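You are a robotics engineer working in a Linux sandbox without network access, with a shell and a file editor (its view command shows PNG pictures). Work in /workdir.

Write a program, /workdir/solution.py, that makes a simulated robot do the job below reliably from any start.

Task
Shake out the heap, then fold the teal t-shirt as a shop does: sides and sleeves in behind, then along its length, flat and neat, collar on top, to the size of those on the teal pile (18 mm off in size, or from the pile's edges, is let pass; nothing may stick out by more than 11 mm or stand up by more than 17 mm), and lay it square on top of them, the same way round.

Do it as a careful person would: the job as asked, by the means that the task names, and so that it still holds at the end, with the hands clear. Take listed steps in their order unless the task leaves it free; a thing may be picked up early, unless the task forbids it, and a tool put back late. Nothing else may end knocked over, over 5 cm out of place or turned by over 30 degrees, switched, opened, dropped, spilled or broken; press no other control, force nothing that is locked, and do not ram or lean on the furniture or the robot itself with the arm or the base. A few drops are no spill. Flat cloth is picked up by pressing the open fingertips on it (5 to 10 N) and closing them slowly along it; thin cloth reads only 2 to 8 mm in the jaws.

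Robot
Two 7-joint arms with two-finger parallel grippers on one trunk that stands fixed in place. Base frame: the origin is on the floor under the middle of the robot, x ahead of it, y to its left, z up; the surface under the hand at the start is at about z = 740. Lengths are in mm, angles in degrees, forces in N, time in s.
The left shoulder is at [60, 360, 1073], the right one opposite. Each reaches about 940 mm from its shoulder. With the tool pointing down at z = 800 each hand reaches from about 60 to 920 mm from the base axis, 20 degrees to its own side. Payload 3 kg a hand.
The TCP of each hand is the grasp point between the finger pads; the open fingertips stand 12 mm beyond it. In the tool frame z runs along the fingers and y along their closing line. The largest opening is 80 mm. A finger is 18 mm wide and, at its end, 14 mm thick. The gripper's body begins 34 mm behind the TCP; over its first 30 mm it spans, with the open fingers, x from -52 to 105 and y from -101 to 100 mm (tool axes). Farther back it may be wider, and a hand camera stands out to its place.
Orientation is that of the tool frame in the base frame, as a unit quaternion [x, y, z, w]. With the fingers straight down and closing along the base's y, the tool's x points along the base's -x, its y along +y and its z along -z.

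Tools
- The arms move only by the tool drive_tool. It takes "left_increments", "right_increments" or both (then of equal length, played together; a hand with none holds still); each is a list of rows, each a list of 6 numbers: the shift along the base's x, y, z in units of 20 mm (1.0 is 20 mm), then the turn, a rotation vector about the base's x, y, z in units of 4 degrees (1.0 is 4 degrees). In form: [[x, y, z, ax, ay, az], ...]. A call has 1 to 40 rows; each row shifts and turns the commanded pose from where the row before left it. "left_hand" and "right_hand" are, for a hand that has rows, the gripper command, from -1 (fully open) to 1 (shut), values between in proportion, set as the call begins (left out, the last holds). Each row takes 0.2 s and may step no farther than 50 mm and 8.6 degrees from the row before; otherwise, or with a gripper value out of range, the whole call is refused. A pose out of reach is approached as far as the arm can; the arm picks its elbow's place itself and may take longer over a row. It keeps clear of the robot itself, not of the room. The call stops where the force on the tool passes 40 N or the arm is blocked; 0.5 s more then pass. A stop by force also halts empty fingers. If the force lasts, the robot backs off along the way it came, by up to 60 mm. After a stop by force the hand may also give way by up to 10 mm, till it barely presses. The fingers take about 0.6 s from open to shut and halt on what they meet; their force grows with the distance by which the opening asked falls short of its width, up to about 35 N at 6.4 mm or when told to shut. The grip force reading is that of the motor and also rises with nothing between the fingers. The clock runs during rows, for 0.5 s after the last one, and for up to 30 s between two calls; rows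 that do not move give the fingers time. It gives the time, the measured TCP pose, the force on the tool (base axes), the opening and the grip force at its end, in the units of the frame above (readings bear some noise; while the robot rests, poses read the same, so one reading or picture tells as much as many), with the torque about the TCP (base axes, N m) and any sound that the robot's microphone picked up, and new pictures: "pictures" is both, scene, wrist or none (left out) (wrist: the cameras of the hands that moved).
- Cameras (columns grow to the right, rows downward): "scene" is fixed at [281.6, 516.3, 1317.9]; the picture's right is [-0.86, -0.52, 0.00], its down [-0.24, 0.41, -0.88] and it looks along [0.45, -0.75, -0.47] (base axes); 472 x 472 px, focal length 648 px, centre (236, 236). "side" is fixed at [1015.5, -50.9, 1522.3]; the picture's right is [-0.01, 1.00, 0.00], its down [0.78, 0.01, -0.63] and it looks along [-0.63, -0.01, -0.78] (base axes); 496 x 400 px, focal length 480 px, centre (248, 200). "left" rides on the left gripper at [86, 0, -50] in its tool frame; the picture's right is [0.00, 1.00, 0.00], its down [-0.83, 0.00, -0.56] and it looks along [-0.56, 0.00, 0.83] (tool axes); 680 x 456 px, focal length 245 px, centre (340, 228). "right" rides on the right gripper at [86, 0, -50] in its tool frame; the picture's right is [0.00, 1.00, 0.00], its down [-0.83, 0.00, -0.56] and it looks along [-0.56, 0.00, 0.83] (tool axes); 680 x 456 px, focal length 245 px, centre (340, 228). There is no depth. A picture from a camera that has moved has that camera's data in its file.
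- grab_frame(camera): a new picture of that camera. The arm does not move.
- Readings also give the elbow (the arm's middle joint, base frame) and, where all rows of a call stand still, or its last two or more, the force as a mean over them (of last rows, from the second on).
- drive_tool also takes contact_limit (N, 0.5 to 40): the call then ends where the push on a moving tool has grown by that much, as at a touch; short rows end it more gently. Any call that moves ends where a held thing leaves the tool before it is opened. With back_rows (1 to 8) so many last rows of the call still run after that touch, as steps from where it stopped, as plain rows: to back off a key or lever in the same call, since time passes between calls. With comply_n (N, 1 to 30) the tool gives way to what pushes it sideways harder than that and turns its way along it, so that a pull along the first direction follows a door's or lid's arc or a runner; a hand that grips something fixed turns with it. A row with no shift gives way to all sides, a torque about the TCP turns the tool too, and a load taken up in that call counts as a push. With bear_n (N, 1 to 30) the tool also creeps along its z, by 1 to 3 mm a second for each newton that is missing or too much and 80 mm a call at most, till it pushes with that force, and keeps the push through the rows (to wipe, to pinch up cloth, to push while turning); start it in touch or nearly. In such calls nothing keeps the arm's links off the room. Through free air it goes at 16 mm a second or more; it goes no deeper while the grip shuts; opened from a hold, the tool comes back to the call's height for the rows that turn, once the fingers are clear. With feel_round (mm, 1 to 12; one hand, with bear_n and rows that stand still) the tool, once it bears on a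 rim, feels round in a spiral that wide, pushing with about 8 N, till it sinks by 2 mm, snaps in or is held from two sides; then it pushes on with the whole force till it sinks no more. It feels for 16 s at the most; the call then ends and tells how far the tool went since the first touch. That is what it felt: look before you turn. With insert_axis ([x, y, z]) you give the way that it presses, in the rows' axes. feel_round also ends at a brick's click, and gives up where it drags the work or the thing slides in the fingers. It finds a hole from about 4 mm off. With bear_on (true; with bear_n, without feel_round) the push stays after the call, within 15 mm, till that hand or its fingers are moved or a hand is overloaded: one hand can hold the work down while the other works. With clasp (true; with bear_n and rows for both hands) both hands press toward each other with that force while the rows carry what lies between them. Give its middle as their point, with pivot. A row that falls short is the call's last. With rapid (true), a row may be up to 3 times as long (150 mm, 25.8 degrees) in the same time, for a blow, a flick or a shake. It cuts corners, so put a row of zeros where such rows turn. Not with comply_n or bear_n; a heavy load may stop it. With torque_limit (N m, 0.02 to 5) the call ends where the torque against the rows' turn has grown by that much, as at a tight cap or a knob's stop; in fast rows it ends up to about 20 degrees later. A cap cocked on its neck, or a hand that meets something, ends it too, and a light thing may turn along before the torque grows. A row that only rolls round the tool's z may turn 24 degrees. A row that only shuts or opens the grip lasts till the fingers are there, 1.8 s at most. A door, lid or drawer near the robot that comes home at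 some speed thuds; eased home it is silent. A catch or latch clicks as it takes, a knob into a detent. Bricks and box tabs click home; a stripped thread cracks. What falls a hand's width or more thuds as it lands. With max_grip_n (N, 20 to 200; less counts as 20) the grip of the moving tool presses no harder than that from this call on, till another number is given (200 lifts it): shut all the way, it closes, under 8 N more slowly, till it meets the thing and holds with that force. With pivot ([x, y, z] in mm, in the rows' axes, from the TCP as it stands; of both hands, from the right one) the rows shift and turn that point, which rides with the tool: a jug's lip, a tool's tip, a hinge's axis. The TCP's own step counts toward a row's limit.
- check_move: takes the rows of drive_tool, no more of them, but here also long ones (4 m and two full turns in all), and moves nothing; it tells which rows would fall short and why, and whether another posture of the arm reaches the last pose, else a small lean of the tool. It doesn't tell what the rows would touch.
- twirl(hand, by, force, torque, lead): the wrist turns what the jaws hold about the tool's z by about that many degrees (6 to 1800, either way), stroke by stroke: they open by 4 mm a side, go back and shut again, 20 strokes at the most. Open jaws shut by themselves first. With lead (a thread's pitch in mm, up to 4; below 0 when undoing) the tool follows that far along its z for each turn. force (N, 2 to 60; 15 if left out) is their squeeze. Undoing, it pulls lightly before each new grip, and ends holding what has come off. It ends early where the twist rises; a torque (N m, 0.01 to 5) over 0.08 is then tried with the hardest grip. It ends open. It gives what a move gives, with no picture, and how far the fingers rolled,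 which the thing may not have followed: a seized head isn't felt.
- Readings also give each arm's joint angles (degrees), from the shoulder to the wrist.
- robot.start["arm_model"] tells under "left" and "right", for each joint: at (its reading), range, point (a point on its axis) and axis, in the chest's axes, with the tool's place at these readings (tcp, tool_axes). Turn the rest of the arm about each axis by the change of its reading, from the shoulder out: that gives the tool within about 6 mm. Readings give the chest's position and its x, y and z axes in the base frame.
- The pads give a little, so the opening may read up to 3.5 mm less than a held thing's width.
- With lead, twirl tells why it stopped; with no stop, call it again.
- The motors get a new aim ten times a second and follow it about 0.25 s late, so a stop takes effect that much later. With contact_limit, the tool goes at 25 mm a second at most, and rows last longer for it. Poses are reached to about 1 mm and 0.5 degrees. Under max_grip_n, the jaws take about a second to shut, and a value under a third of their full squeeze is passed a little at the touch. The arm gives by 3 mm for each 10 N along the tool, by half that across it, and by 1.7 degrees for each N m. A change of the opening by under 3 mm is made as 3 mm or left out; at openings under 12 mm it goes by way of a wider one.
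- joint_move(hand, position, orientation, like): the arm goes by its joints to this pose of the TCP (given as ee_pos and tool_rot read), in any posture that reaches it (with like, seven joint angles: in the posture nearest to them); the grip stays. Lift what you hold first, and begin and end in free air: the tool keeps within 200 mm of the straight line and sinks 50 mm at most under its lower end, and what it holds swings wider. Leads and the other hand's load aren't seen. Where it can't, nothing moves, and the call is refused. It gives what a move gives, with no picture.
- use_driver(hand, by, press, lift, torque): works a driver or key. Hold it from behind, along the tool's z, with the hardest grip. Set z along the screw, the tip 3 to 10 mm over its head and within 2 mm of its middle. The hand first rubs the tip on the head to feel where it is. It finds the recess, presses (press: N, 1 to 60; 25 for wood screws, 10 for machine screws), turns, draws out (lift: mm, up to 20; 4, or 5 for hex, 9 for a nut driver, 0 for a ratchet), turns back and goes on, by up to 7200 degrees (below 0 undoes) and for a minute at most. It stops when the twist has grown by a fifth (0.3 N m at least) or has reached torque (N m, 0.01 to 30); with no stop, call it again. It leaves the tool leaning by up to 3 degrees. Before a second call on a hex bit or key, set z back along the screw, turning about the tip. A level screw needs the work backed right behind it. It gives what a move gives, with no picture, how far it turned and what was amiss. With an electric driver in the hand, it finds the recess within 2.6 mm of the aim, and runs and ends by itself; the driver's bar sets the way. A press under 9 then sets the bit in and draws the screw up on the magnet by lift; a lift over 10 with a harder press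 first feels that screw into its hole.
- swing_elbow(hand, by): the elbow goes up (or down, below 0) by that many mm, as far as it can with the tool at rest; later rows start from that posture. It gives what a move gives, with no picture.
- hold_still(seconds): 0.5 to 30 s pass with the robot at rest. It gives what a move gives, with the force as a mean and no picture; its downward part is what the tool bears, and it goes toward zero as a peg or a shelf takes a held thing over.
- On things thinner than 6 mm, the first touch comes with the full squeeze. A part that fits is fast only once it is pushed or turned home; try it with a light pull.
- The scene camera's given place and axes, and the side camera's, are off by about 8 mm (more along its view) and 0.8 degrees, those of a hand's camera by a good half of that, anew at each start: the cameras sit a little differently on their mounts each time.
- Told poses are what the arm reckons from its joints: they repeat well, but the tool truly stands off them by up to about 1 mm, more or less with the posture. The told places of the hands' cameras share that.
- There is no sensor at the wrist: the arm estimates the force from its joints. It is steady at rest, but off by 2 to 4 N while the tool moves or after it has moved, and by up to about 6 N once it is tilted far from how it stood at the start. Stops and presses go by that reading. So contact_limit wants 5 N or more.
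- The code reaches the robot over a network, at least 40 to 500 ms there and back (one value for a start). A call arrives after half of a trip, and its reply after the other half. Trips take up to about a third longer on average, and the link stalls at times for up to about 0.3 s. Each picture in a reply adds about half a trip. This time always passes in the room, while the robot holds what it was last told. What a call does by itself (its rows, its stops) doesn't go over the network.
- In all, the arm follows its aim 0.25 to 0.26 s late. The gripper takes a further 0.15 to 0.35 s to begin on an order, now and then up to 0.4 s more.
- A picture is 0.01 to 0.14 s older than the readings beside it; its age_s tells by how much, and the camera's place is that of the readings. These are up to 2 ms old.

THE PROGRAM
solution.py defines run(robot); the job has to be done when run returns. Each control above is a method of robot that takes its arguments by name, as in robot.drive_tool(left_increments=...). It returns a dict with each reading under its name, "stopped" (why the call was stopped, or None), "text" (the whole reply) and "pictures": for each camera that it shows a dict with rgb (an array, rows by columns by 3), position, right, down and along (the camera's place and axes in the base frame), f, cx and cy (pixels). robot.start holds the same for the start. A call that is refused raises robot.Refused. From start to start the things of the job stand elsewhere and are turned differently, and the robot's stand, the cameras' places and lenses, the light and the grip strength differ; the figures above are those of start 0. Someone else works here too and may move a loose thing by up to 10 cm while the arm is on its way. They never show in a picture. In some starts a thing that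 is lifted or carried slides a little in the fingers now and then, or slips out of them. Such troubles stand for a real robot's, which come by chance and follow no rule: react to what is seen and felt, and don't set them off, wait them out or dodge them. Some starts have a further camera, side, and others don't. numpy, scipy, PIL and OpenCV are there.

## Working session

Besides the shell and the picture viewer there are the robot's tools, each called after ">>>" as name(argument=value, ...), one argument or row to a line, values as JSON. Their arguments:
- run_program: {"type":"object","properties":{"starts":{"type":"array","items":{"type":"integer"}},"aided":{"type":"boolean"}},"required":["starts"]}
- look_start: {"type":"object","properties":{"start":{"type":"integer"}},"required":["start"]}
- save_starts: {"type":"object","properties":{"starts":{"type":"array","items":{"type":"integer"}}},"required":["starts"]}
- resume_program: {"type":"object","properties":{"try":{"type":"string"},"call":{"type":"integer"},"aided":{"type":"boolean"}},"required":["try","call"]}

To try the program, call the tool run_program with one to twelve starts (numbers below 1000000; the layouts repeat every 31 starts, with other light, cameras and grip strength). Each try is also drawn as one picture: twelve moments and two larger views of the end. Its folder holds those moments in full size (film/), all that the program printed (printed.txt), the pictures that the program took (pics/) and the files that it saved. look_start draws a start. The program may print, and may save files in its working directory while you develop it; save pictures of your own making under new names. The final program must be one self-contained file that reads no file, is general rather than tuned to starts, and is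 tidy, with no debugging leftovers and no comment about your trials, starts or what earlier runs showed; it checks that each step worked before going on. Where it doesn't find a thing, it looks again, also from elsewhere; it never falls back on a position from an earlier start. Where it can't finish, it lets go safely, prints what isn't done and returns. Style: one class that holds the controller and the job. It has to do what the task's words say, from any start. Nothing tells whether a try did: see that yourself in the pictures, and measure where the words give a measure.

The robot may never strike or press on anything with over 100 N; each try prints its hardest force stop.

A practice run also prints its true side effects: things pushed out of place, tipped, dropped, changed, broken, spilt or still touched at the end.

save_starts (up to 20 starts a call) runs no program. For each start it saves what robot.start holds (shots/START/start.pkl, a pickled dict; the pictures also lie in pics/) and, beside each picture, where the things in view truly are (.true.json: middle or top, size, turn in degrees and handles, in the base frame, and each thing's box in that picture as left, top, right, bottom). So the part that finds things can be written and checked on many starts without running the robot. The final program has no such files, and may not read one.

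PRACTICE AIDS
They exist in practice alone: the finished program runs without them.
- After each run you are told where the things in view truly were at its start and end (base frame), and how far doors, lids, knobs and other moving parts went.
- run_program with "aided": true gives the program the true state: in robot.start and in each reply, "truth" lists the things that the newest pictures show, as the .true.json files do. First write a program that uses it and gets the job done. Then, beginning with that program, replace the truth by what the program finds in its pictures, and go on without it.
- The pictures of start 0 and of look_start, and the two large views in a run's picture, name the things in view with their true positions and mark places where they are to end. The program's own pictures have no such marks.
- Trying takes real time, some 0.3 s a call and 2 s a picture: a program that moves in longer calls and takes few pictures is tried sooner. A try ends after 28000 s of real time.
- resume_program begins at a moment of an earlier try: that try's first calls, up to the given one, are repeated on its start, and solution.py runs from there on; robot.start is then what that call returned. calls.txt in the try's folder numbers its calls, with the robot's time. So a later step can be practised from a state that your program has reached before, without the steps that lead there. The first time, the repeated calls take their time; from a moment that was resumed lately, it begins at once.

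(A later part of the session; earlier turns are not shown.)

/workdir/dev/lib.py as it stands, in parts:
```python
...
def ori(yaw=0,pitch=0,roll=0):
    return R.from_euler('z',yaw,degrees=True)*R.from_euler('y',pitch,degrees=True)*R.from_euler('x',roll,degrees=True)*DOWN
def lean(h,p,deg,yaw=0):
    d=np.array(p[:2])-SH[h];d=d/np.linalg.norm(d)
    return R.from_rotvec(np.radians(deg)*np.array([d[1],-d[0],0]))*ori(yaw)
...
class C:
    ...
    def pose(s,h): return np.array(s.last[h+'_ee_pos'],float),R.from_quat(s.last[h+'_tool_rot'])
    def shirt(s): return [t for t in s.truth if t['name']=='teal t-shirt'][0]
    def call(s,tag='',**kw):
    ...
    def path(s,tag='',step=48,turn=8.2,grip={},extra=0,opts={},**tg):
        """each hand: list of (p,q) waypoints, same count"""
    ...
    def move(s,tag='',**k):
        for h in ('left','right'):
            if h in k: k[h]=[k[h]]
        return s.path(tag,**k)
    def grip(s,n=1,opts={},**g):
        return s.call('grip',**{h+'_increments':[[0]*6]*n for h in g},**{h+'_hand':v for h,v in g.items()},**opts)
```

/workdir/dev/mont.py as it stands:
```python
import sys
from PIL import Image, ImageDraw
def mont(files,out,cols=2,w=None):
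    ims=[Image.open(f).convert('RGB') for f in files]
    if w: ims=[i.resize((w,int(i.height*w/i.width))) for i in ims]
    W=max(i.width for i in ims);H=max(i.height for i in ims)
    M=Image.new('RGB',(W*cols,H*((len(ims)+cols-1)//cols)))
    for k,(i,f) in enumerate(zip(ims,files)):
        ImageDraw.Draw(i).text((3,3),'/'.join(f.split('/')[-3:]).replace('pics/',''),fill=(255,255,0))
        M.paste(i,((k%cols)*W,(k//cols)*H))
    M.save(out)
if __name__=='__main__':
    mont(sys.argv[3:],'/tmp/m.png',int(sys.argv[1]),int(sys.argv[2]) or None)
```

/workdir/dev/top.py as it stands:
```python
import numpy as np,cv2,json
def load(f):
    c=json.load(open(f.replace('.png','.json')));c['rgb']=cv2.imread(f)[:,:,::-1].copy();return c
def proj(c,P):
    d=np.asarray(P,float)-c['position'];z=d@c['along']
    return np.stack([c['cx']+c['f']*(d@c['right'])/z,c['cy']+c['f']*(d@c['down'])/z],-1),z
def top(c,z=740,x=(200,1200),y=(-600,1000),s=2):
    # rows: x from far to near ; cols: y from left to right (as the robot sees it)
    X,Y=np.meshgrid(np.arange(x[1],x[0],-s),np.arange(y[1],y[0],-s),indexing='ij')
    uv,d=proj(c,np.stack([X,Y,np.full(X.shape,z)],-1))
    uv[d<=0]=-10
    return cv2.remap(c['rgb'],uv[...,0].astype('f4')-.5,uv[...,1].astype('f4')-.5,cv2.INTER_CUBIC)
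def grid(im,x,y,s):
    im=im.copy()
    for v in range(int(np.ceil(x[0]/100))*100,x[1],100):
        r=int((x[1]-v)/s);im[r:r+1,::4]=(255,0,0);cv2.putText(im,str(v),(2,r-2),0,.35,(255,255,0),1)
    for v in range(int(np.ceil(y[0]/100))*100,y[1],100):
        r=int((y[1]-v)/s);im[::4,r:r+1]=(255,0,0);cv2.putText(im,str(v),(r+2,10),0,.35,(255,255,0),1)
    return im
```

```bash
cd /workdir; ls runs; cat runs/00[3-5]*/printed.txt
```

```text
002_start0
003_start0
003_start1
003_start2
00:06:17
#1 over rows 6 t=1.8 dt=1.8 real 1.5 l:[665.8, 7.1, 900.0] F[1.1, 1.2, 1.1] w79.9 r:[499.1, -350.0, 1099.6] F[-0.1, -1.6, -0.4] w79.9 
      T {'centre': [666.0, 7.0, 770.0], 'top_z': 828.0, 'own_corners': [[593.0, 38.0, 742.0], [651.0, -20.0, 745.0], [642.0, -76.0, 741.0], [625.0, 103.0, 741.0]], 'lies_open': 0.18, 'neck': [761.0, -32.0, 749.0]}
#2 down rows 3 t=3.3 dt=1.5 real 4.5 l:[666.1, 6.7, 795.0] F[1.2, 0.8, 0.4] w79.9 
      T {'centre': [667.0, 7.0, 765.0], 'top_z': 805.0, 'own_corners': [[593.0, 38.0, 742.0], [650.0, -21.0, 743.0], [642.0, -76.0, 741.0], [625.0, 103.0, 741.0]], 'lies_open': 0.18, 'neck': [761.0, -33.0, 749.0]}
#3 grip rows 1 t=7.5 dt=4.2 real 28.2 l:[666.2, 6.9, 795.1] F[-0.8, 1.4, 1.4] w10.8 
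      T {'centre': [667.0, 9.0, 766.0], 'top_z': 820.0, 'own_corners': [[592.0, 38.0, 742.0], [650.0, -20.0, 744.0], [642.0, -76.0, 741.0], [625.0, 103.0, 741.0]], 'lies_open': 0.17, 'neck': [761.0, -33.0, 749.0]}
#4 lift rows 15 t=11.9 dt=4.4 real 28.6 l:[600.7, 299.7, 1350.0] F[-0.2, 1.2, -0.1] w10.5 
      T {'centre': [604.0, 305.0, 1230.0], 'top_z': 1376.0, 'own_corners': [[519.0, 286.0, 1191.0], [591.0, 284.0, 1255.0], [625.0, 233.0, 1182.0], [536.0, 353.0, 1001.0]], 'lies_open': 0.12, 'neck': [713.0, 261.0, 1152.0]}
#5 shake rows 6 t=13.8 dt=1.9 real 14.5 l:[601.7, 299.4, 1350.3] F[1.8, 2.0, -1.9] w10.5 
      T {'centre': [605.0, 306.0, 1207.0], 'top_z': 1376.0, 'own_corners': [[521.0, 271.0, 1187.0], [595.0, 289.0, 1253.0], [601.0, 263.0, 1164.0], [527.0, 347.0, 994.0]], 'lies_open': 0.09, 'neck': [646.0, 266.0, 1057.0]}
#6 lay rows 18 t=18.3 dt=4.5 real 30.2 l:[619.2, 600.4, 849.5] F[-0.2, -0.8, 1.3] w10.5 r:[519.8, -1.4, 1152.4] F[-0.8, -1.1, 0.6] w79.9 
      T {'centre': [616.0, 515.0, 774.0], 'top_z': 874.0, 'own_corners': [[504.0, 519.0, 745.0], [595.0, 556.0, 770.0], [654.0, 447.0, 764.0], [472.0, 346.0, 741.0]], 'lies_open': 0.35, 'neck': [736.0, 378.0, 754.0]}
00:08:04
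00:06:18
#1 over rows 6 t=1.8 dt=1.8 real 1.7 l:[430.3, -30.6, 899.3] F[-1.1, 0.8, -0.6] w80.0 r:[500.2, -349.4, 1099.8] F[-1.3, -1.4, 1.5] w80.0 
      T {'centre': [431.0, -31.0, 770.0], 'top_z': 828.0, 'own_corners': [[354.0, -8.0, 742.0], [419.0, -59.0, 745.0], [416.0, -116.0, 741.0], [379.0, 60.0, 741.0]], 'lies_open': 0.18, 'neck': [529.0, -60.0, 749.0]}
#2 down rows 3 t=3.1 dt=1.3 real 4.0 l:[431.3, -31.4, 795.6] F[-1.3, 0.7, 1.8] w80.0 
      T {'centre': [432.0, -30.0, 765.0], 'top_z': 806.0, 'own_corners': [[354.0, -8.0, 742.0], [419.0, -60.0, 743.0], [416.0, -116.0, 741.0], [380.0, 60.0, 741.0]], 'lies_open': 0.18, 'neck': [529.0, -60.0, 749.0]}
#3 grip rows 1 t=7.1 dt=4.0 real 28.1 l:[431.1, -31.7, 795.8] F[-0.6, 0.4, 1.9] w11.5 
      T {'centre': [432.0, -29.0, 766.0], 'top_z': 817.0, 'own_corners': [[354.0, -8.0, 742.0], [418.0, -60.0, 744.0], [416.0, -116.0, 741.0], [379.0, 60.0, 741.0]], 'lies_open': 0.17, 'neck': [530.0, -60.0, 749.0]}
#4 lift rows 16 t=11.0 dt=3.9 real 28.6 l:[600.7, 300.4, 1349.6] F[-0.8, 1.1, -0.5] w11.3 
      T {'centre': [611.0, 309.0, 1237.0], 'top_z': 1375.0, 'own_corners': [[529.0, 262.0, 1186.0], [600.0, 287.0, 1243.0], [646.0, 243.0, 1191.0], [557.0, 366.0, 1010.0]], 'lies_open': 0.14, 'neck': [720.0, 263.0, 1167.0]}
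#5 shake rows 6 t=13.0 dt=2.0 real 18.2 l:[600.4, 300.7, 1349.3] F[-1.6, 0.3, -1.4] w11.0 
      T {'centre': [602.0, 300.0, 1232.0], 'top_z': 1375.0, 'own_corners': [[556.0, 232.0, 1182.0], [593.0, 286.0, 1242.0], [688.0, 241.0, 1196.0], [517.0, 307.0, 1001.0]], 'lies_open': 0.1, 'neck': [676.0, 252.0, 1151.0]}
#6 lay rows 18 t=17.6 dt=4.6 real 31.1 l:[620.5, 599.4, 850.4] F[-2.2, -0.4, 0.5] w11.0 r:[518.7, 0.4, 1149.9] F[0.3, -1.5, 0.6] w80.0 
      T {'centre': [612.0, 534.0, 780.0], 'top_z': 872.0, 'own_corners': [[546.0, 477.0, 747.0], [600.0, 551.0, 762.0], [693.0, 470.0, 753.0], [509.0, 338.0, 747.0]], 'lies_open': 0.29, 'neck': [715.0, 462.0, 759.0]}
00:08:10
00:06:17
#1 over rows 6 t=2.0 dt=2.0 real 1.0 l:[665.4, 3.8, 899.3] F[-0.3, 1.0, -0.2] w79.9 r:[499.7, -350.7, 1100.8] F[1.1, 1.4, -0.4] w79.9 
      T {'centre': [666.0, 5.0, 770.0], 'top_z': 828.0, 'own_corners': [[601.0, 53.0, 742.0], [645.0, -17.0, 745.0], [622.0, -70.0, 741.0], [648.0, 109.0, 741.0]], 'lies_open': 0.18, 'neck': [748.0, -54.0, 749.0]}
#2 down rows 4 t=3.4 dt=1.4 real 5.0 l:[666.8, 5.0, 777.1] F[-0.5, 0.2, 3.0] w79.9 
      T {'centre': [665.0, 6.0, 761.0], 'top_z': 802.0, 'own_corners': [[601.0, 53.0, 742.0], [644.0, -18.0, 743.0], [623.0, -69.0, 741.0], [648.0, 109.0, 741.0]], 'lies_open': 0.18, 'neck': [749.0, -56.0, 751.0]}
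#3 grip rows 1 t=6.7 dt=3.3 real 31.4 l:[666.8, 5.5, 776.4] F[-0.4, 0.6, 2.1] w14.4 
      T {'centre': [665.0, 6.0, 762.0], 'top_z': 808.0, 'own_corners': [[600.0, 55.0, 742.0], [639.0, -14.0, 743.0], [621.0, -67.0, 741.0], [653.0, 107.0, 741.0]], 'lies_open': 0.17, 'neck': [748.0, -62.0, 751.0]}
#4 lift rows 15 t=10.4 dt=3.7 real 35.2 l:[599.8, 301.3, 1348.4] F[-0.1, 0.1, -1.0] w14.2 
      T {'centre': [605.0, 300.0, 1279.0], 'top_z': 1385.0, 'own_corners': [[532.0, 298.0, 1203.0], [577.0, 280.0, 1257.0], [616.0, 225.0, 1205.0], [604.0, 351.0, 1103.0]], 'lies_open': 0.13, 'neck': [679.0, 255.0, 1198.0]}
#5 shake rows 6 t=12.2 dt=1.8 real 16.0 l:[599.6, 300.2, 1349.3] F[-0.7, 1.1, -0.9] w14.2 
      T {'centre': [603.0, 297.0, 1276.0], 'top_z': 1386.0, 'own_corners': [[529.0, 290.0, 1199.0], [577.0, 274.0, 1259.0], [619.0, 231.0, 1196.0], [587.0, 314.0, 1097.0]], 'lies_open': 0.11, 'neck': [667.0, 257.0, 1192.0]}
#6 lay rows 18 t=16.8 dt=4.6 real 39.2 l:[619.3, 600.8, 849.8] F[-0.3, 0.3, -1.0] w14.2 r:[520.2, -0.4, 1150.9] F[0.8, 0.2, 0.7] w79.9 
      T {'centre': [613.0, 566.0, 795.0], 'top_z': 881.0, 'own_corners': [[527.0, 530.0, 742.0], [586.0, 551.0, 783.0], [650.0, 467.0, 761.0], [571.0, 426.0, 747.0]], 'lies_open': 0.17, 'neck': [666.0, 481.0, 743.0]}
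00:08:25
```

```bash
cd /workdir; ls runs/003_start0/pics | tr '\n' ' '; python3 dev/mont.py 3 560 runs/003_start{0,1,2}/pics/$(ls runs/003_start0/pics | grep right.png | tail -1) runs/003_start{0,1,2}/pics/$(ls runs/003_start0/pics | grep left.png | tail -1)
```

```text
000_left.json 000_left.png 000_right.json 000_right.png 000_scene.json 000_scene.png 000_side.json 000_side.png 006_left.json 006_left.png 006_scene.json 006_scene.png 007_left.json 007_left.png 007_right.json 007_right.png 007_scene.json 007_scene.png 
```

View /tmp/m.png

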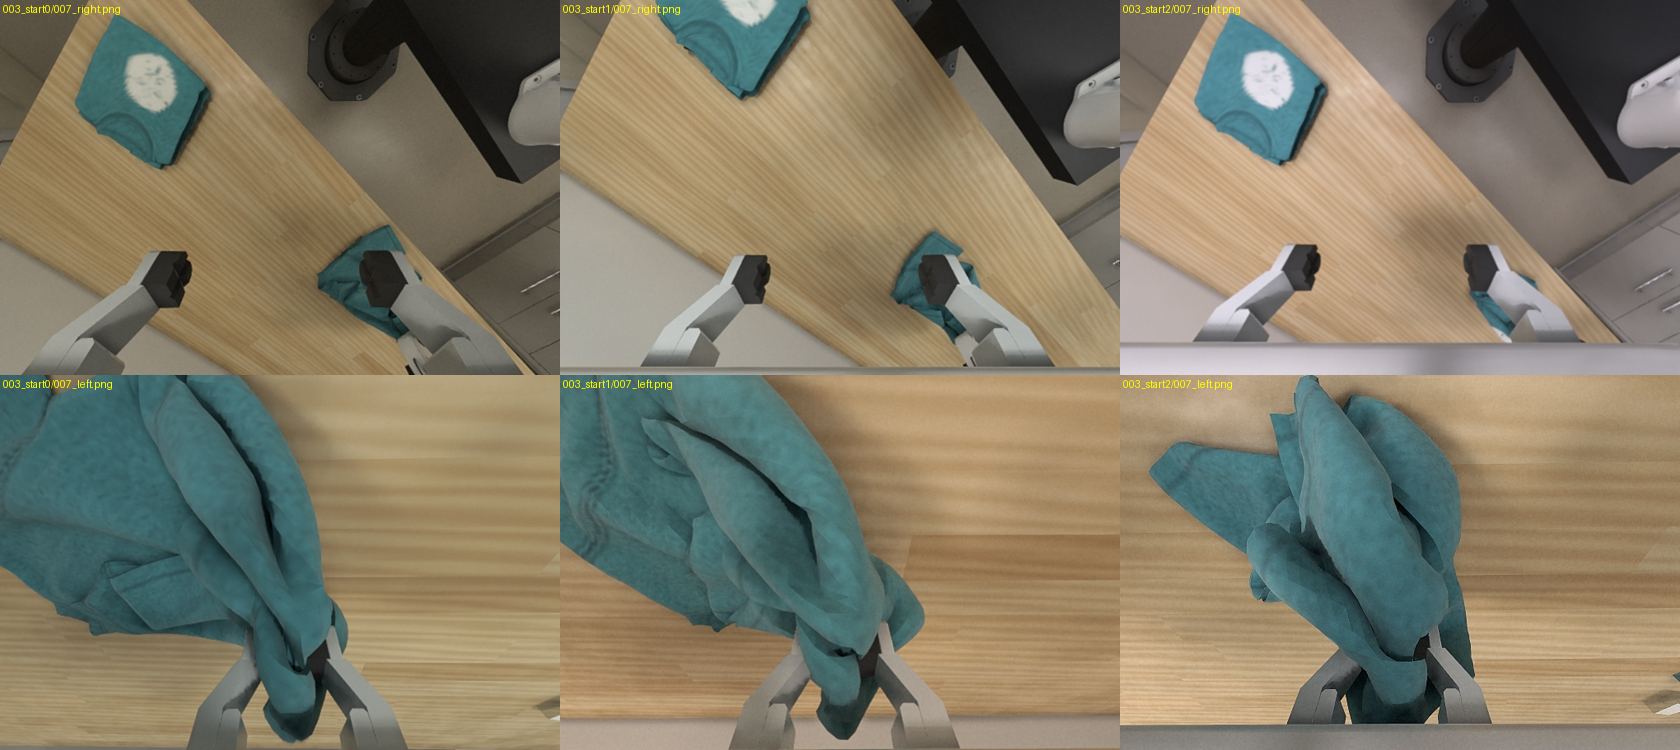

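```bash
cd /workdir; python3 - <<'E'
s=open('dev/lib.py').read()
s=s.replace("DOWN=R","import builtins\n_log=open('log.txt','a')\ndef print(*a,**k):\n    k.pop('flush',0);builtins.print(*a,file=_log,flush=True,**k)\nDOWN=R",1)
s+='''
    def pinch(s,force=7,w=-1,**tg):
        """tg: hand=(xy,q). assumes the hand is above"""
        s.move('pre',**{h:([p[0],p[1],740+12+6],q) for h,(p,q) in tg.items()},step=30,grip={h:w for h in tg})
        s.grip(n=2,opts=dict(bear_n=force),**{h:w for h in tg})
        s.grip(n=1,opts=dict(bear_n=force),**{h:1 for h in tg})
def fold_yaw(a,about=0):
    return (a-about+90)%180-90+about
'''
open('dev/lib.py','w').write(s)
E
cat > solution.py <<'E'
import sys; sys.path.insert(0,'/workdir/dev')
from lib import *
def run(robot):
    c=C(robot); k=int(os.getcwd().split('start')[-1])
    print(time.strftime('%X'))
    T=c.shirt(); m=np.array(T['centre'][:2]); cs=np.array(T['corners'])[:,:2]; A=np.array(T['own_corners'][3][:2])
    tip=cs[np.argmin(np.linalg.norm(cs-A,axis=1))]
    d=(tip-m)/np.linalg.norm(tip-m); p=tip-d*22
    yaw=fold_yaw(np.degrees(np.arctan2(d[1],d[0])))
    c.path('over',left=[([*p,850],ori(yaw))],right=[([500,-350,1100],ori(0))],opts=dict(pictures='wrist'))
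    c.pinch(left=(p,None))
    X=640 if k!=1 else 550
    c.path('lift',left=[([*p,900],None),([X-40,200,1450],ori(0,-30))],opts=dict(pictures='wrist'))
    c.call('shake',left_increments=[[0,0,-5,0,0,0],[0,0,5,0,0,0]]*2,rapid=True,pictures='both')
    c.path('lay',left=[([X,100,1350],ori(0,-15)),([X,720,800],ori(0))],right=[([500,-200,1150],ori(0,10)),([X-50,100,1200],ori(0,20))],opts=dict(pictures='both'))
    T=c.shirt(); oc=np.array(T['own_corners'])[:,:2]
    Cc=oc[np.argmin(oc[:,1])]; m=np.array(T['centre'][:2]); d=(Cc-m)/np.linalg.norm(Cc-m); p=Cc-d*20
    yaw=fold_yaw(np.degrees(np.arctan2(d[1],d[0])),45)
    c.move('over',right=([*p,850],ori(yaw)),opts=dict(pictures='wrist'))
    c.pinch(right=(p,None))
    dist=np.linalg.norm(c.pose('left')[0]-c.pose('right')[0]); print('dist',dist)
    c.path('lift',left=[([X,720,900],None),([X+50,50+dist,1250],ori(0,-15))],right=[([*p,850],None),([X+50,50,1250],ori(yaw,0))],opts=dict(pictures='both'))
    c.path('lay',left=[([800,50+dist,1150],ori(0,-25)),([500,50+dist,770],ori(0))],right=[([800,50,1150],lean('right',[800,50],25,yaw)),([500,50,770],ori(yaw))])
    c.grip(left=-1,right=-1)
    c.path('look',left=[([500,50+dist,870],None),([600,450,1250],ori(0,22))],right=[([500,50,870],None),([580,-20,1150],ori(0,20))],opts=dict(pictures='both'))
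    print(time.strftime('%X'))
E
```

```text
(no output)
```

>>> run_program(
  starts=[0,1,2,3,5,6],
  aided=true,
)

```text
start 0: the program ran to its end; ended at 38 s after 15 calls; force stops 0; side effects: none; picture: runs/004_start0/film.png
truly, at the start (base frame, mm): teal t-shirt middle [666.0, 7.0, 770.0], its own corners (two of the hem, then the upper outer ends) [[593.0, 38.0, 742.0], [651.0, -20.0, 745.0], [642.0, -76.0, 741.0], [625.0, 103.0, 741.0]], the middle of its top edge [761.0, -32.0, 749.0], 18% lying open; folded teal t-shirt middle [652.0, -269.0, 771.0], turned -82.0 degrees; folded teal t-shirt middle [664.0, -259.0, 750.0], turned -85.0 degrees
truly, at the end (base frame, mm): teal t-shirt middle [663.0, 484.0, 758.0], its own corners (two of the hem, then the upper outer ends) [[569.0, 474.0, 748.0], [705.0, 270.0, 742.0], [620.0, 333.0, 741.0], [670.0, 654.0, 798.0]], the middle of its top edge [672.0, 533.0, 742.0], 34% lying open

start 1: the program ran to its end; ended at 44 s after 15 calls; force stops 0; side effects: none; picture: runs/004_start1/film.png
truly, at the start (base frame, mm): teal t-shirt middle [431.0, -31.0, 770.0], its own corners (two of the hem, then the upper outer ends) [[354.0, -8.0, 742.0], [419.0, -59.0, 745.0], [416.0, -116.0, 741.0], [379.0, 60.0, 741.0]], the middle of its top edge [529.0, -60.0, 749.0], 18% lying open; folded teal t-shirt middle [476.0, -321.0, 771.0], turned -90.0 degrees; folded teal t-shirt middle [485.0, -317.0, 750.0], turned -92.0 degrees
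truly, at the end (base frame, mm): teal t-shirt middle [713.0, 448.0, 759.0], its own corners (two of the hem, then the upper outer ends) [[763.0, 533.0, 751.0], [756.0, 399.0, 742.0], [795.0, 450.0, 741.0], [513.0, 473.0, 741.0]], the middle of its top edge [757.0, 464.0, 775.0], 28% lying open

start 2: the program ran to its end; ended at 37 s after 15 calls; force stops 0; side effects: none; picture: runs/004_start2/film.png
truly, at the start (base frame, mm): teal t-shirt middle [666.0, 5.0, 770.0], its own corners (two of the hem, then the upper outer ends) [[601.0, 53.0, 742.0], [645.0, -17.0, 745.0], [622.0, -70.0, 741.0], [648.0, 109.0, 741.0]], the middle of its top edge [748.0, -54.0, 749.0], 18% lying open; folded teal t-shirt middle [648.0, -283.0, 771.0], turned -81.0 degrees; folded teal t-shirt middle [660.0, -271.0, 750.0], turned -83.0 degrees
truly, at the end (base frame, mm): teal t-shirt middle [700.0, 467.0, 757.0], its own corners (two of the hem, then the upper outer ends) [[789.0, 479.0, 782.0], [718.0, 437.0, 741.0], [765.0, 471.0, 741.0], [508.0, 489.0, 741.0]], the middle of its top edge [742.0, 480.0, 798.0], 28% lying open

start 3: the program ran to its end; ended at 34 s after 15 calls; force stops 0; side effects: none; picture: runs/004_start3/film.png
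truly, at the start (base frame, mm): teal t-shirt middle [511.0, 6.0, 770.0], its own corners (two of the hem, then the upper outer ends) [[448.0, 56.0, 742.0], [489.0, -15.0, 745.0], [465.0, -67.0, 741.0], [496.0, 110.0, 741.0]], the middle of its top edge [592.0, -56.0, 749.0], 18% lying open; folded teal t-shirt middle [576.0, -276.0, 771.0], turned -83.0 degrees; folded teal t-shirt middle [588.0, -266.0, 750.0], turned -86.0 degrees
truly, at the end (base frame, mm): teal t-shirt middle [648.0, 488.0, 756.0], its own corners (two of the hem, then the upper outer ends) [[586.0, 504.0, 741.0], [684.0, 267.0, 744.0], [616.0, 332.0, 741.0], [631.0, 639.0, 771.0]], the middle of its top edge [656.0, 558.0, 742.0], 34% lying open

start 5: the program ran to its end; ended at 38 s after 15 calls; force stops 0; side effects: none; picture: runs/004_start5/film.png
truly, at the start (base frame, mm): teal t-shirt middle [675.0, -41.0, 770.0], its own corners (two of the hem, then the upper outer ends) [[597.0, -21.0, 742.0], [665.0, -69.0, 745.0], [665.0, -126.0, 741.0], [619.0, 48.0, 741.0]], the middle of its top edge [775.0, -64.0, 749.0], 18% lying open; folded teal t-shirt middle [656.0, -280.0, 771.0], turned -100.0 degrees; folded teal t-shirt middle [665.0, -284.0, 750.0], turned -102.0 degrees
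truly, at the end (base frame, mm): teal t-shirt middle [709.0, 494.0, 759.0], its own corners (two of the hem, then the upper outer ends) [[792.0, 535.0, 769.0], [736.0, 441.0, 741.0], [795.0, 473.0, 741.0], [512.0, 512.0, 750.0]], the middle of its top edge [747.0, 544.0, 758.0], 30% lying open

start 6: the program ran to its end; ended at 33 s after 15 calls; force stops 0; side effects: none; picture: runs/004_start6/film.png
truly, at the start (base frame, mm): teal t-shirt middle [644.0, -69.0, 770.0], its own corners (two of the hem, then the upper outer ends) [[572.0, -35.0, 742.0], [628.0, -95.0, 745.0], [617.0, -151.0, 741.0], [606.0, 29.0, 741.0]], the middle of its top edge [737.0, -112.0, 749.0], 18% lying open; folded teal t-shirt middle [586.0, -384.0, 771.0], turned -98.0 degrees; folded teal t-shirt middle [596.0, -388.0, 750.0], turned -101.0 degrees
truly, at the end (base frame, mm): teal t-shirt middle [654.0, 497.0, 755.0], its own corners (two of the hem, then the upper outer ends) [[590.0, 516.0, 741.0], [692.0, 264.0, 746.0], [609.0, 336.0, 741.0], [681.0, 671.0, 762.0]], the middle of its top edge [668.0, 559.0, 742.0], 35% lying open
```

```bash
cd /workdir; ls runs; cat runs/004_start0/log.txt; grep -h "^..:..:..$" runs/004*/log.txt | tr '\n' ' '
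```

```text
002_start0
003_start0
003_start1
003_start2
004_start0
004_start1
004_start2
004_start3
004_start5
004_start6
00:12:05
#1 over rows 7 t=2.0 dt=2.0 real 3.0 l:[600.4, 97.3, 849.8] F[-0.5, 1.2, 1.2] w79.9 r:[498.7, -349.9, 1100.1] F[-1.0, -1.7, 0.9] w79.9 
      T {'centre': [666.0, 7.0, 770.0], 'top_z': 828.0, 'own_corners': [[593.0, 38.0, 742.0], [651.0, -20.0, 745.0], [642.0, -76.0, 741.0], [625.0, 103.0, 741.0]], 'lies_open': 0.18, 'neck': [761.0, -32.0, 749.0]}
#2 pre rows 4 t=3.7 dt=1.7 real 5.5 l:[601.6, 97.6, 758.6] F[1.4, 1.9, 1.4] w79.9 
      T {'centre': [666.0, 7.0, 770.0], 'top_z': 828.0, 'own_corners': [[593.0, 38.0, 742.0], [651.0, -20.0, 745.0], [642.0, -76.0, 741.0], [625.0, 103.0, 741.0]], 'lies_open': 0.18, 'neck': [761.0, -32.0, 749.0]}
#3 grip rows 2 t=4.8 dt=1.1 real 6.9 l:[601.0, 97.2, 755.0] F[0.7, 2.7, 2.3] w79.9 
      T {'centre': [666.0, 7.0, 770.0], 'top_z': 828.0, 'own_corners': [[593.0, 38.0, 742.0], [651.0, -20.0, 745.0], [642.0, -76.0, 741.0], [625.0, 103.0, 741.0]], 'lies_open': 0.18, 'neck': [761.0, -32.0, 749.0]}
#4 grip rows 1 t=10.5 dt=5.7 real 48.3 l:[601.8, 97.2, 754.3] F[-1.2, 0.8, 7.1] w4.9 
      T {'centre': [664.0, 6.0, 770.0], 'top_z': 828.0, 'own_corners': [[590.0, 37.0, 742.0], [650.0, -20.0, 744.0], [642.0, -77.0, 741.0], [611.0, 86.0, 741.0]], 'lies_open': 0.17, 'neck': [762.0, -32.0, 749.0]}
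#5 lift rows 16 t=14.5 dt=4.0 real 53.7 l:[599.1, 201.0, 1447.3] F[1.9, 0.8, -0.5] w4.6 
      T {'centre': [618.0, 205.0, 1226.0], 'top_z': 1464.0, 'own_corners': [[564.0, 274.0, 1186.0], [658.0, 161.0, 993.0], [572.0, 207.0, 1001.0], [599.0, 202.0, 1426.0]], 'lies_open': 0.1, 'neck': [655.0, 285.0, 1223.0]}
#6 shake rows 4 t=16.5 dt=2.0 real 20.7 l:[598.7, 201.1, 1447.1] F[-1.4, 1.4, -0.5] w4.6 
      T {'centre': [620.0, 197.0, 1224.0], 'top_z': 1464.0, 'own_corners': [[576.0, 264.0, 1177.0], [655.0, 135.0, 992.0], [586.0, 200.0, 999.0], [599.0, 201.0, 1425.0]], 'lies_open': 0.11, 'neck': [652.0, 264.0, 1216.0]}
#7 lay rows 22 t=21.8 dt=5.3 real 61.9 l:[639.6, 650.1, 859.9] F[1.5, 1.7, -0.7] w4.6 r:[577.2, 60.9, 1193.0] F[-0.4, 1.2, 1.3] w79.9 
     ! right hand out of reach, approached as far as the arm can: row 20 (row 20: the arm is stretched; short by 7.0 mm and 0.0 degrees)
      T {'centre': [657.0, 463.0, 774.0], 'top_z': 876.0, 'own_corners': [[579.0, 467.0, 742.0], [701.0, 250.0, 742.0], [620.0, 313.0, 741.0], [633.0, 646.0, 838.0]], 'lies_open': 0.31, 'neck': [674.0, 508.0, 742.0]}
#8 over rows 13 t=23.1 dt=1.3 real 14.7 r:[581.5, 70.1, 1174.7] F[0.3, 0.8, 2.8] w79.9 
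     ! right hand out of reach, approached as far as the arm can: row 1 (row 1: the arm is stretched; short by 11.0 mm and 3.0 degrees)
      T {'centre': [657.0, 463.0, 774.0], 'top_z': 876.0, 'own_corners': [[579.0, 467.0, 742.0], [701.0, 250.0, 742.0], [620.0, 313.0, 741.0], [633.0, 645.0, 838.0]], 'lies_open': 0.31, 'neck': [674.0, 508.0, 742.0]}
#9 pre rows 16 t=24.5 dt=1.4 real 14.2 r:[594.6, 93.7, 1121.7] F[-0.7, 0.9, 0.6] w79.9 
     ! right hand out of reach, approached as far as the arm can: row 3 (row 3: the arm is stretched; short by 30.0 mm and 0.0 degrees)
      T {'centre': [657.0, 463.0, 774.0], 'top_z': 875.0, 'own_corners': [[579.0, 467.0, 742.0], [701.0, 250.0, 742.0], [620.0, 313.0, 741.0], [633.0, 645.0, 838.0]], 'lies_open': 0.31, 'neck': [674.0, 508.0, 742.0]}
#10 grip rows 2 t=25.7 dt=1.2 real 10.0 r:[593.2, 93.3, 1117.1] F[-1.2, 1.1, 1.4] w79.9 
      T {'centre': [657.0, 463.0, 774.0], 'top_z': 876.0, 'own_corners': [[579.0, 467.0, 742.0], [701.0, 250.0, 742.0], [620.0, 313.0, 741.0], [633.0, 645.0, 838.0]], 'lies_open': 0.31, 'neck': [674.0, 508.0, 742.0]}
#11 grip rows 1 t=27.2 dt=1.5 real 13.5 r:[593.3, 93.4, 1116.7] F[-1.6, 1.0, 0.7] w0.0 
      T {'centre': [657.0, 463.0, 774.0], 'top_z': 876.0, 'own_corners': [[579.0, 467.0, 742.0], [701.0, 250.0, 742.0], [620.0, 313.0, 741.0], [633.0, 645.0, 838.0]], 'lies_open': 0.31, 'neck': [674.0, 508.0, 742.0]}
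dist 614.4321199286379
#12 lift rows 20 t=28.3 dt=1.1 real 13.6 l:[639.9, 659.2, 864.5] F[-0.3, 1.2, 1.1] w4.6 r:[598.3, 104.1, 1098.4] F[1.1, 0.0, 1.3] w0.0 
     ! right hand out of reach, approached as far as the arm can: row 1 (row 1: the arm is stretched; short by 21.0 mm and 0.0 degrees)
      T {'centre': [656.0, 472.0, 775.0], 'top_z': 880.0, 'own_corners': [[575.0, 468.0, 742.0], [704.0, 259.0, 742.0], [620.0, 321.0, 741.0], [633.0, 655.0, 843.0]], 'lies_open': 0.31, 'neck': [673.0, 517.0, 742.0]}
#13 lay rows 24 t=30.2 dt=1.9 real 16.9 l:[652.4, 659.2, 887.4] F[0.6, -0.3, 0.1] w4.6 r:[602.7, 101.0, 1099.7] F[-1.9, 0.5, 0.1] w0.0 
     ! right hand out of reach, approached as far as the arm can: row 1 (row 1: the arm is stretched; short by 12.0 mm and 5.0 degrees)
      T {'centre': [660.0, 483.0, 780.0], 'top_z': 903.0, 'own_corners': [[568.0, 476.0, 748.0], [705.0, 270.0, 742.0], [620.0, 333.0, 741.0], [646.0, 655.0, 866.0]], 'lies_open': 0.31, 'neck': [673.0, 534.0, 742.0]}
#14 grip rows 1 t=32.7 dt=2.5 real 18.6 l:[652.2, 659.1, 887.2] F[0.1, 1.7, 0.2] w79.7 r:[602.5, 101.2, 1099.6] F[-1.4, 0.2, -0.1] w79.4 
      T {'centre': [663.0, 484.0, 758.0], 'top_z': 804.0, 'own_corners': [[569.0, 474.0, 748.0], [705.0, 270.0, 742.0], [620.0, 333.0, 741.0], [670.0, 654.0, 798.0]], 'lies_open': 0.34, 'neck': [672.0, 533.0, 742.0]}
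#15 look rows 16 t=37.8 dt=5.1 real 6.4 l:[599.7, 450.4, 1250.0] F[0.5, 2.0, 0.3] w79.7 r:[580.2, -19.6, 1150.3] F[-0.8, 1.4, 2.6] w79.4 
      T {'centre': [663.0, 484.0, 758.0], 'top_z': 804.0, 'own_corners': [[569.0, 474.0, 748.0], [705.0, 270.0, 742.0], [620.0, 333.0, 741.0], [670.0, 654.0, 798.0]], 'lies_open': 0.34, 'neck': [672.0, 533.0, 742.0]}
00:17:13
00:12:05 00:17:13 00:11:59 00:18:15 00:12:00 00:17:32 00:12:04 00:16:59 00:12:07 00:17:55 00:12:09 00:17:19 
```

```bash
cd /workdir; ls runs/004_start0/pics | grep png| tr '\n' ' '; f=$(ls runs/004_start0/pics | grep left.png | tail -1); python3 - <<E
import sys; sys.path.insert(0,'/workdir/dev')
from top import *
import glob
ims=[]
for i in (0,1,2,3,5,6):
    f=sorted(glob.glob(f'runs/004_start{i}/pics/*left.png'))[-1]
    ims.append(grid(top(load(f),745,(400,950),(150,800),1.2),(400,950),(150,800),1.2))
cv2.imwrite('/tmp/m.png',np.vstack([np.hstack(ims[k*3:k*3+3]) for k in range(2)])[:,:,::-1])
E
for i in 1 2 5; do grep -A2 -E "^#(6|7|11|12|13) " runs/004_start$i/log.txt | cut -c1-230 | grep -v "^--" | head -9; done
```

```text
000_left.png 000_right.png 000_scene.png 000_side.png 001_left.png 001_right.png 006_left.png 007_left.png 007_scene.png 008_left.png 008_right.png 008_scene.png 009_right.png 014_left.png 014_right.png 014_scene.png 017_left.png 017_right.png 017_scene.png #6 shake rows 4 t=14.1 dt=2.5 real 30.4 l:[509.9, 199.9, 1446.4] F[-0.8, -0.1, -0.4] w3.9 
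      T {'centre': [534.0, 193.0, 1224.0], 'top_z': 1465.0, 'own_corners': [[589.0, 215.0, 1171.0], [512.0, 143.0, 990.0], [527.0, 200.0, 997.0], [523.0, 199.0, 1429.0]], 'lies_open': 0.1, 'neck': [542.0, 227.0, 1210.0]}
#7 lay rows 22 t=20.3 dt=6.2 real 70.2 l:[549.5, 719.0, 801.3] F[-0.1, 0.7, -0.4] w3.9 r:[499.6, 100.5, 1199.9] F[1.6, -2.2, 1.9] w80.0 
      T {'centre': [575.0, 504.0, 762.0], 'top_z': 819.0, 'own_corners': [[604.0, 476.0, 745.0], [537.0, 271.0, 742.0], [564.0, 322.0, 741.0], [553.0, 721.0, 779.0]], 'lies_open': 0.34, 'neck': [599.0, 507.0, 742.0]}
#8 over rows 11 t=23.9 dt=3.6 real 39.7 r:[538.8, 289.0, 850.5] F[-0.2, -2.2, 0.3] w80.0 
#11 grip rows 1 t=28.0 dt=1.7 real 16.5 r:[539.1, 288.2, 833.6] F[0.3, -1.3, 0.8] w0.0 
      T {'centre': [575.0, 505.0, 762.0], 'top_z': 819.0, 'own_corners': [[604.0, 476.0, 745.0], [537.0, 271.0, 742.0], [564.0, 322.0, 741.0], [553.0, 721.0, 779.0]], 'lies_open': 0.34, 'neck': [599.0, 507.0, 742.0]}
dist 432.2316392861587
#12 lift rows 13 t=32.2 dt=4.2 real 44.1 l:[599.6, 483.2, 1248.3] F[-0.6, 0.2, 0.2] w3.9 r:[600.4, 50.6, 1249.7] F[0.0, -2.2, 0.6] w0.0 
#6 shake rows 4 t=13.3 dt=2.0 real 26.5 l:[599.3, 200.4, 1446.5] F[0.0, 0.4, -0.2] w3.6 
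      T {'centre': [619.0, 195.0, 1222.0], 'top_z': 1465.0, 'own_corners': [[671.0, 236.0, 1166.0], [586.0, 138.0, 986.0], [591.0, 187.0, 999.0], [590.0, 200.0, 1409.0]], 'lies_open': 0.1, 'neck': [665.0, 245.0, 1215.0]}
#7 lay rows 22 t=18.4 dt=5.1 real 59.8 l:[640.4, 650.3, 859.5] F[-0.2, -0.2, -0.4] w3.6 r:[577.3, 60.7, 1192.8] F[0.0, -0.7, 0.9] w79.9 
     ! right hand out of reach, approached as far as the arm can: row 20 (row 20: the arm is stretched; short by 7.0 mm and 0.0 degrees)
      T {'centre': [652.0, 463.0, 771.0], 'top_z': 874.0, 'own_corners': [[677.0, 479.0, 742.0], [594.0, 262.0, 742.0], [623.0, 315.0, 741.0], [621.0, 649.0, 821.0]], 'lies_open': 0.31, 'neck': [679.0, 485.0, 742.0]}
#11 grip rows 1 t=24.6 dt=1.5 real 14.7 r:[590.6, 213.4, 938.1] F[1.0, -0.1, 1.2] w0.0 
      T {'centre': [652.0, 463.0, 771.0], 'top_z': 875.0, 'own_corners': [[677.0, 479.0, 742.0], [594.0, 262.0, 742.0], [623.0, 315.0, 741.0], [621.0, 649.0, 822.0]], 'lies_open': 0.31, 'neck': [679.0, 485.0, 742.0]}
dist 446.7389841954696
#12 lift rows 13 t=25.8 dt=1.2 real 14.5 l:[640.5, 674.1, 873.7] F[-2.0, -0.6, -0.8] w3.6 r:[589.4, 215.7, 933.6] F[0.1, 1.2, 0.3] w0.0 
#6 shake rows 4 t=13.9 dt=2.0 real 24.5 l:[597.6, 200.0, 1446.3] F[-1.7, -1.2, 2.4] w4.4 
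      T {'centre': [622.0, 194.0, 1228.0], 'top_z': 1465.0, 'own_corners': [[653.0, 254.0, 1170.0], [605.0, 126.0, 994.0], [606.0, 188.0, 1005.0], [617.0, 201.0, 1444.0]], 'lies_open': 0.11, 'neck': [633.0, 255.0, 1217.0]}
#7 lay rows 22 t=19.5 dt=5.6 real 67.8 l:[641.4, 649.2, 860.0] F[-1.5, -1.2, 0.8] w4.4 r:[577.1, 61.7, 1192.9] F[-1.0, -2.9, 0.0] w79.9 
     ! right hand out of reach, approached as far as the arm can: row 20 (row 20: the arm is stretched; short by 7.0 mm and 0.0 degrees)
      T {'centre': [661.0, 467.0, 772.0], 'top_z': 878.0, 'own_corners': [[678.0, 458.0, 748.0], [606.0, 255.0, 742.0], [646.0, 294.0, 741.0], [658.0, 650.0, 848.0]], 'lies_open': 0.33, 'neck': [691.0, 496.0, 742.0]}
#11 grip rows 1 t=25.9 dt=1.6 real 16.5 r:[596.4, 196.2, 960.6] F[0.7, -1.3, 0.6] w0.0 
      T {'centre': [661.0, 467.0, 772.0], 'top_z': 879.0, 'own_corners': [[678.0, 458.0, 748.0], [606.0, 255.0, 742.0], [646.0, 294.0, 741.0], [658.0, 650.0, 849.0]], 'lies_open': 0.33, 'neck': [691.0, 496.0, 742.0]}
dist 466.35216306992726
#12 lift rows 13 t=28.0 dt=2.1 real 23.7 l:[640.4, 674.0, 873.2] F[-3.4, -0.3, 0.4] w4.4 r:[595.7, 201.1, 951.6] F[-0.7, -1.0, 1.4] w0.0 
```

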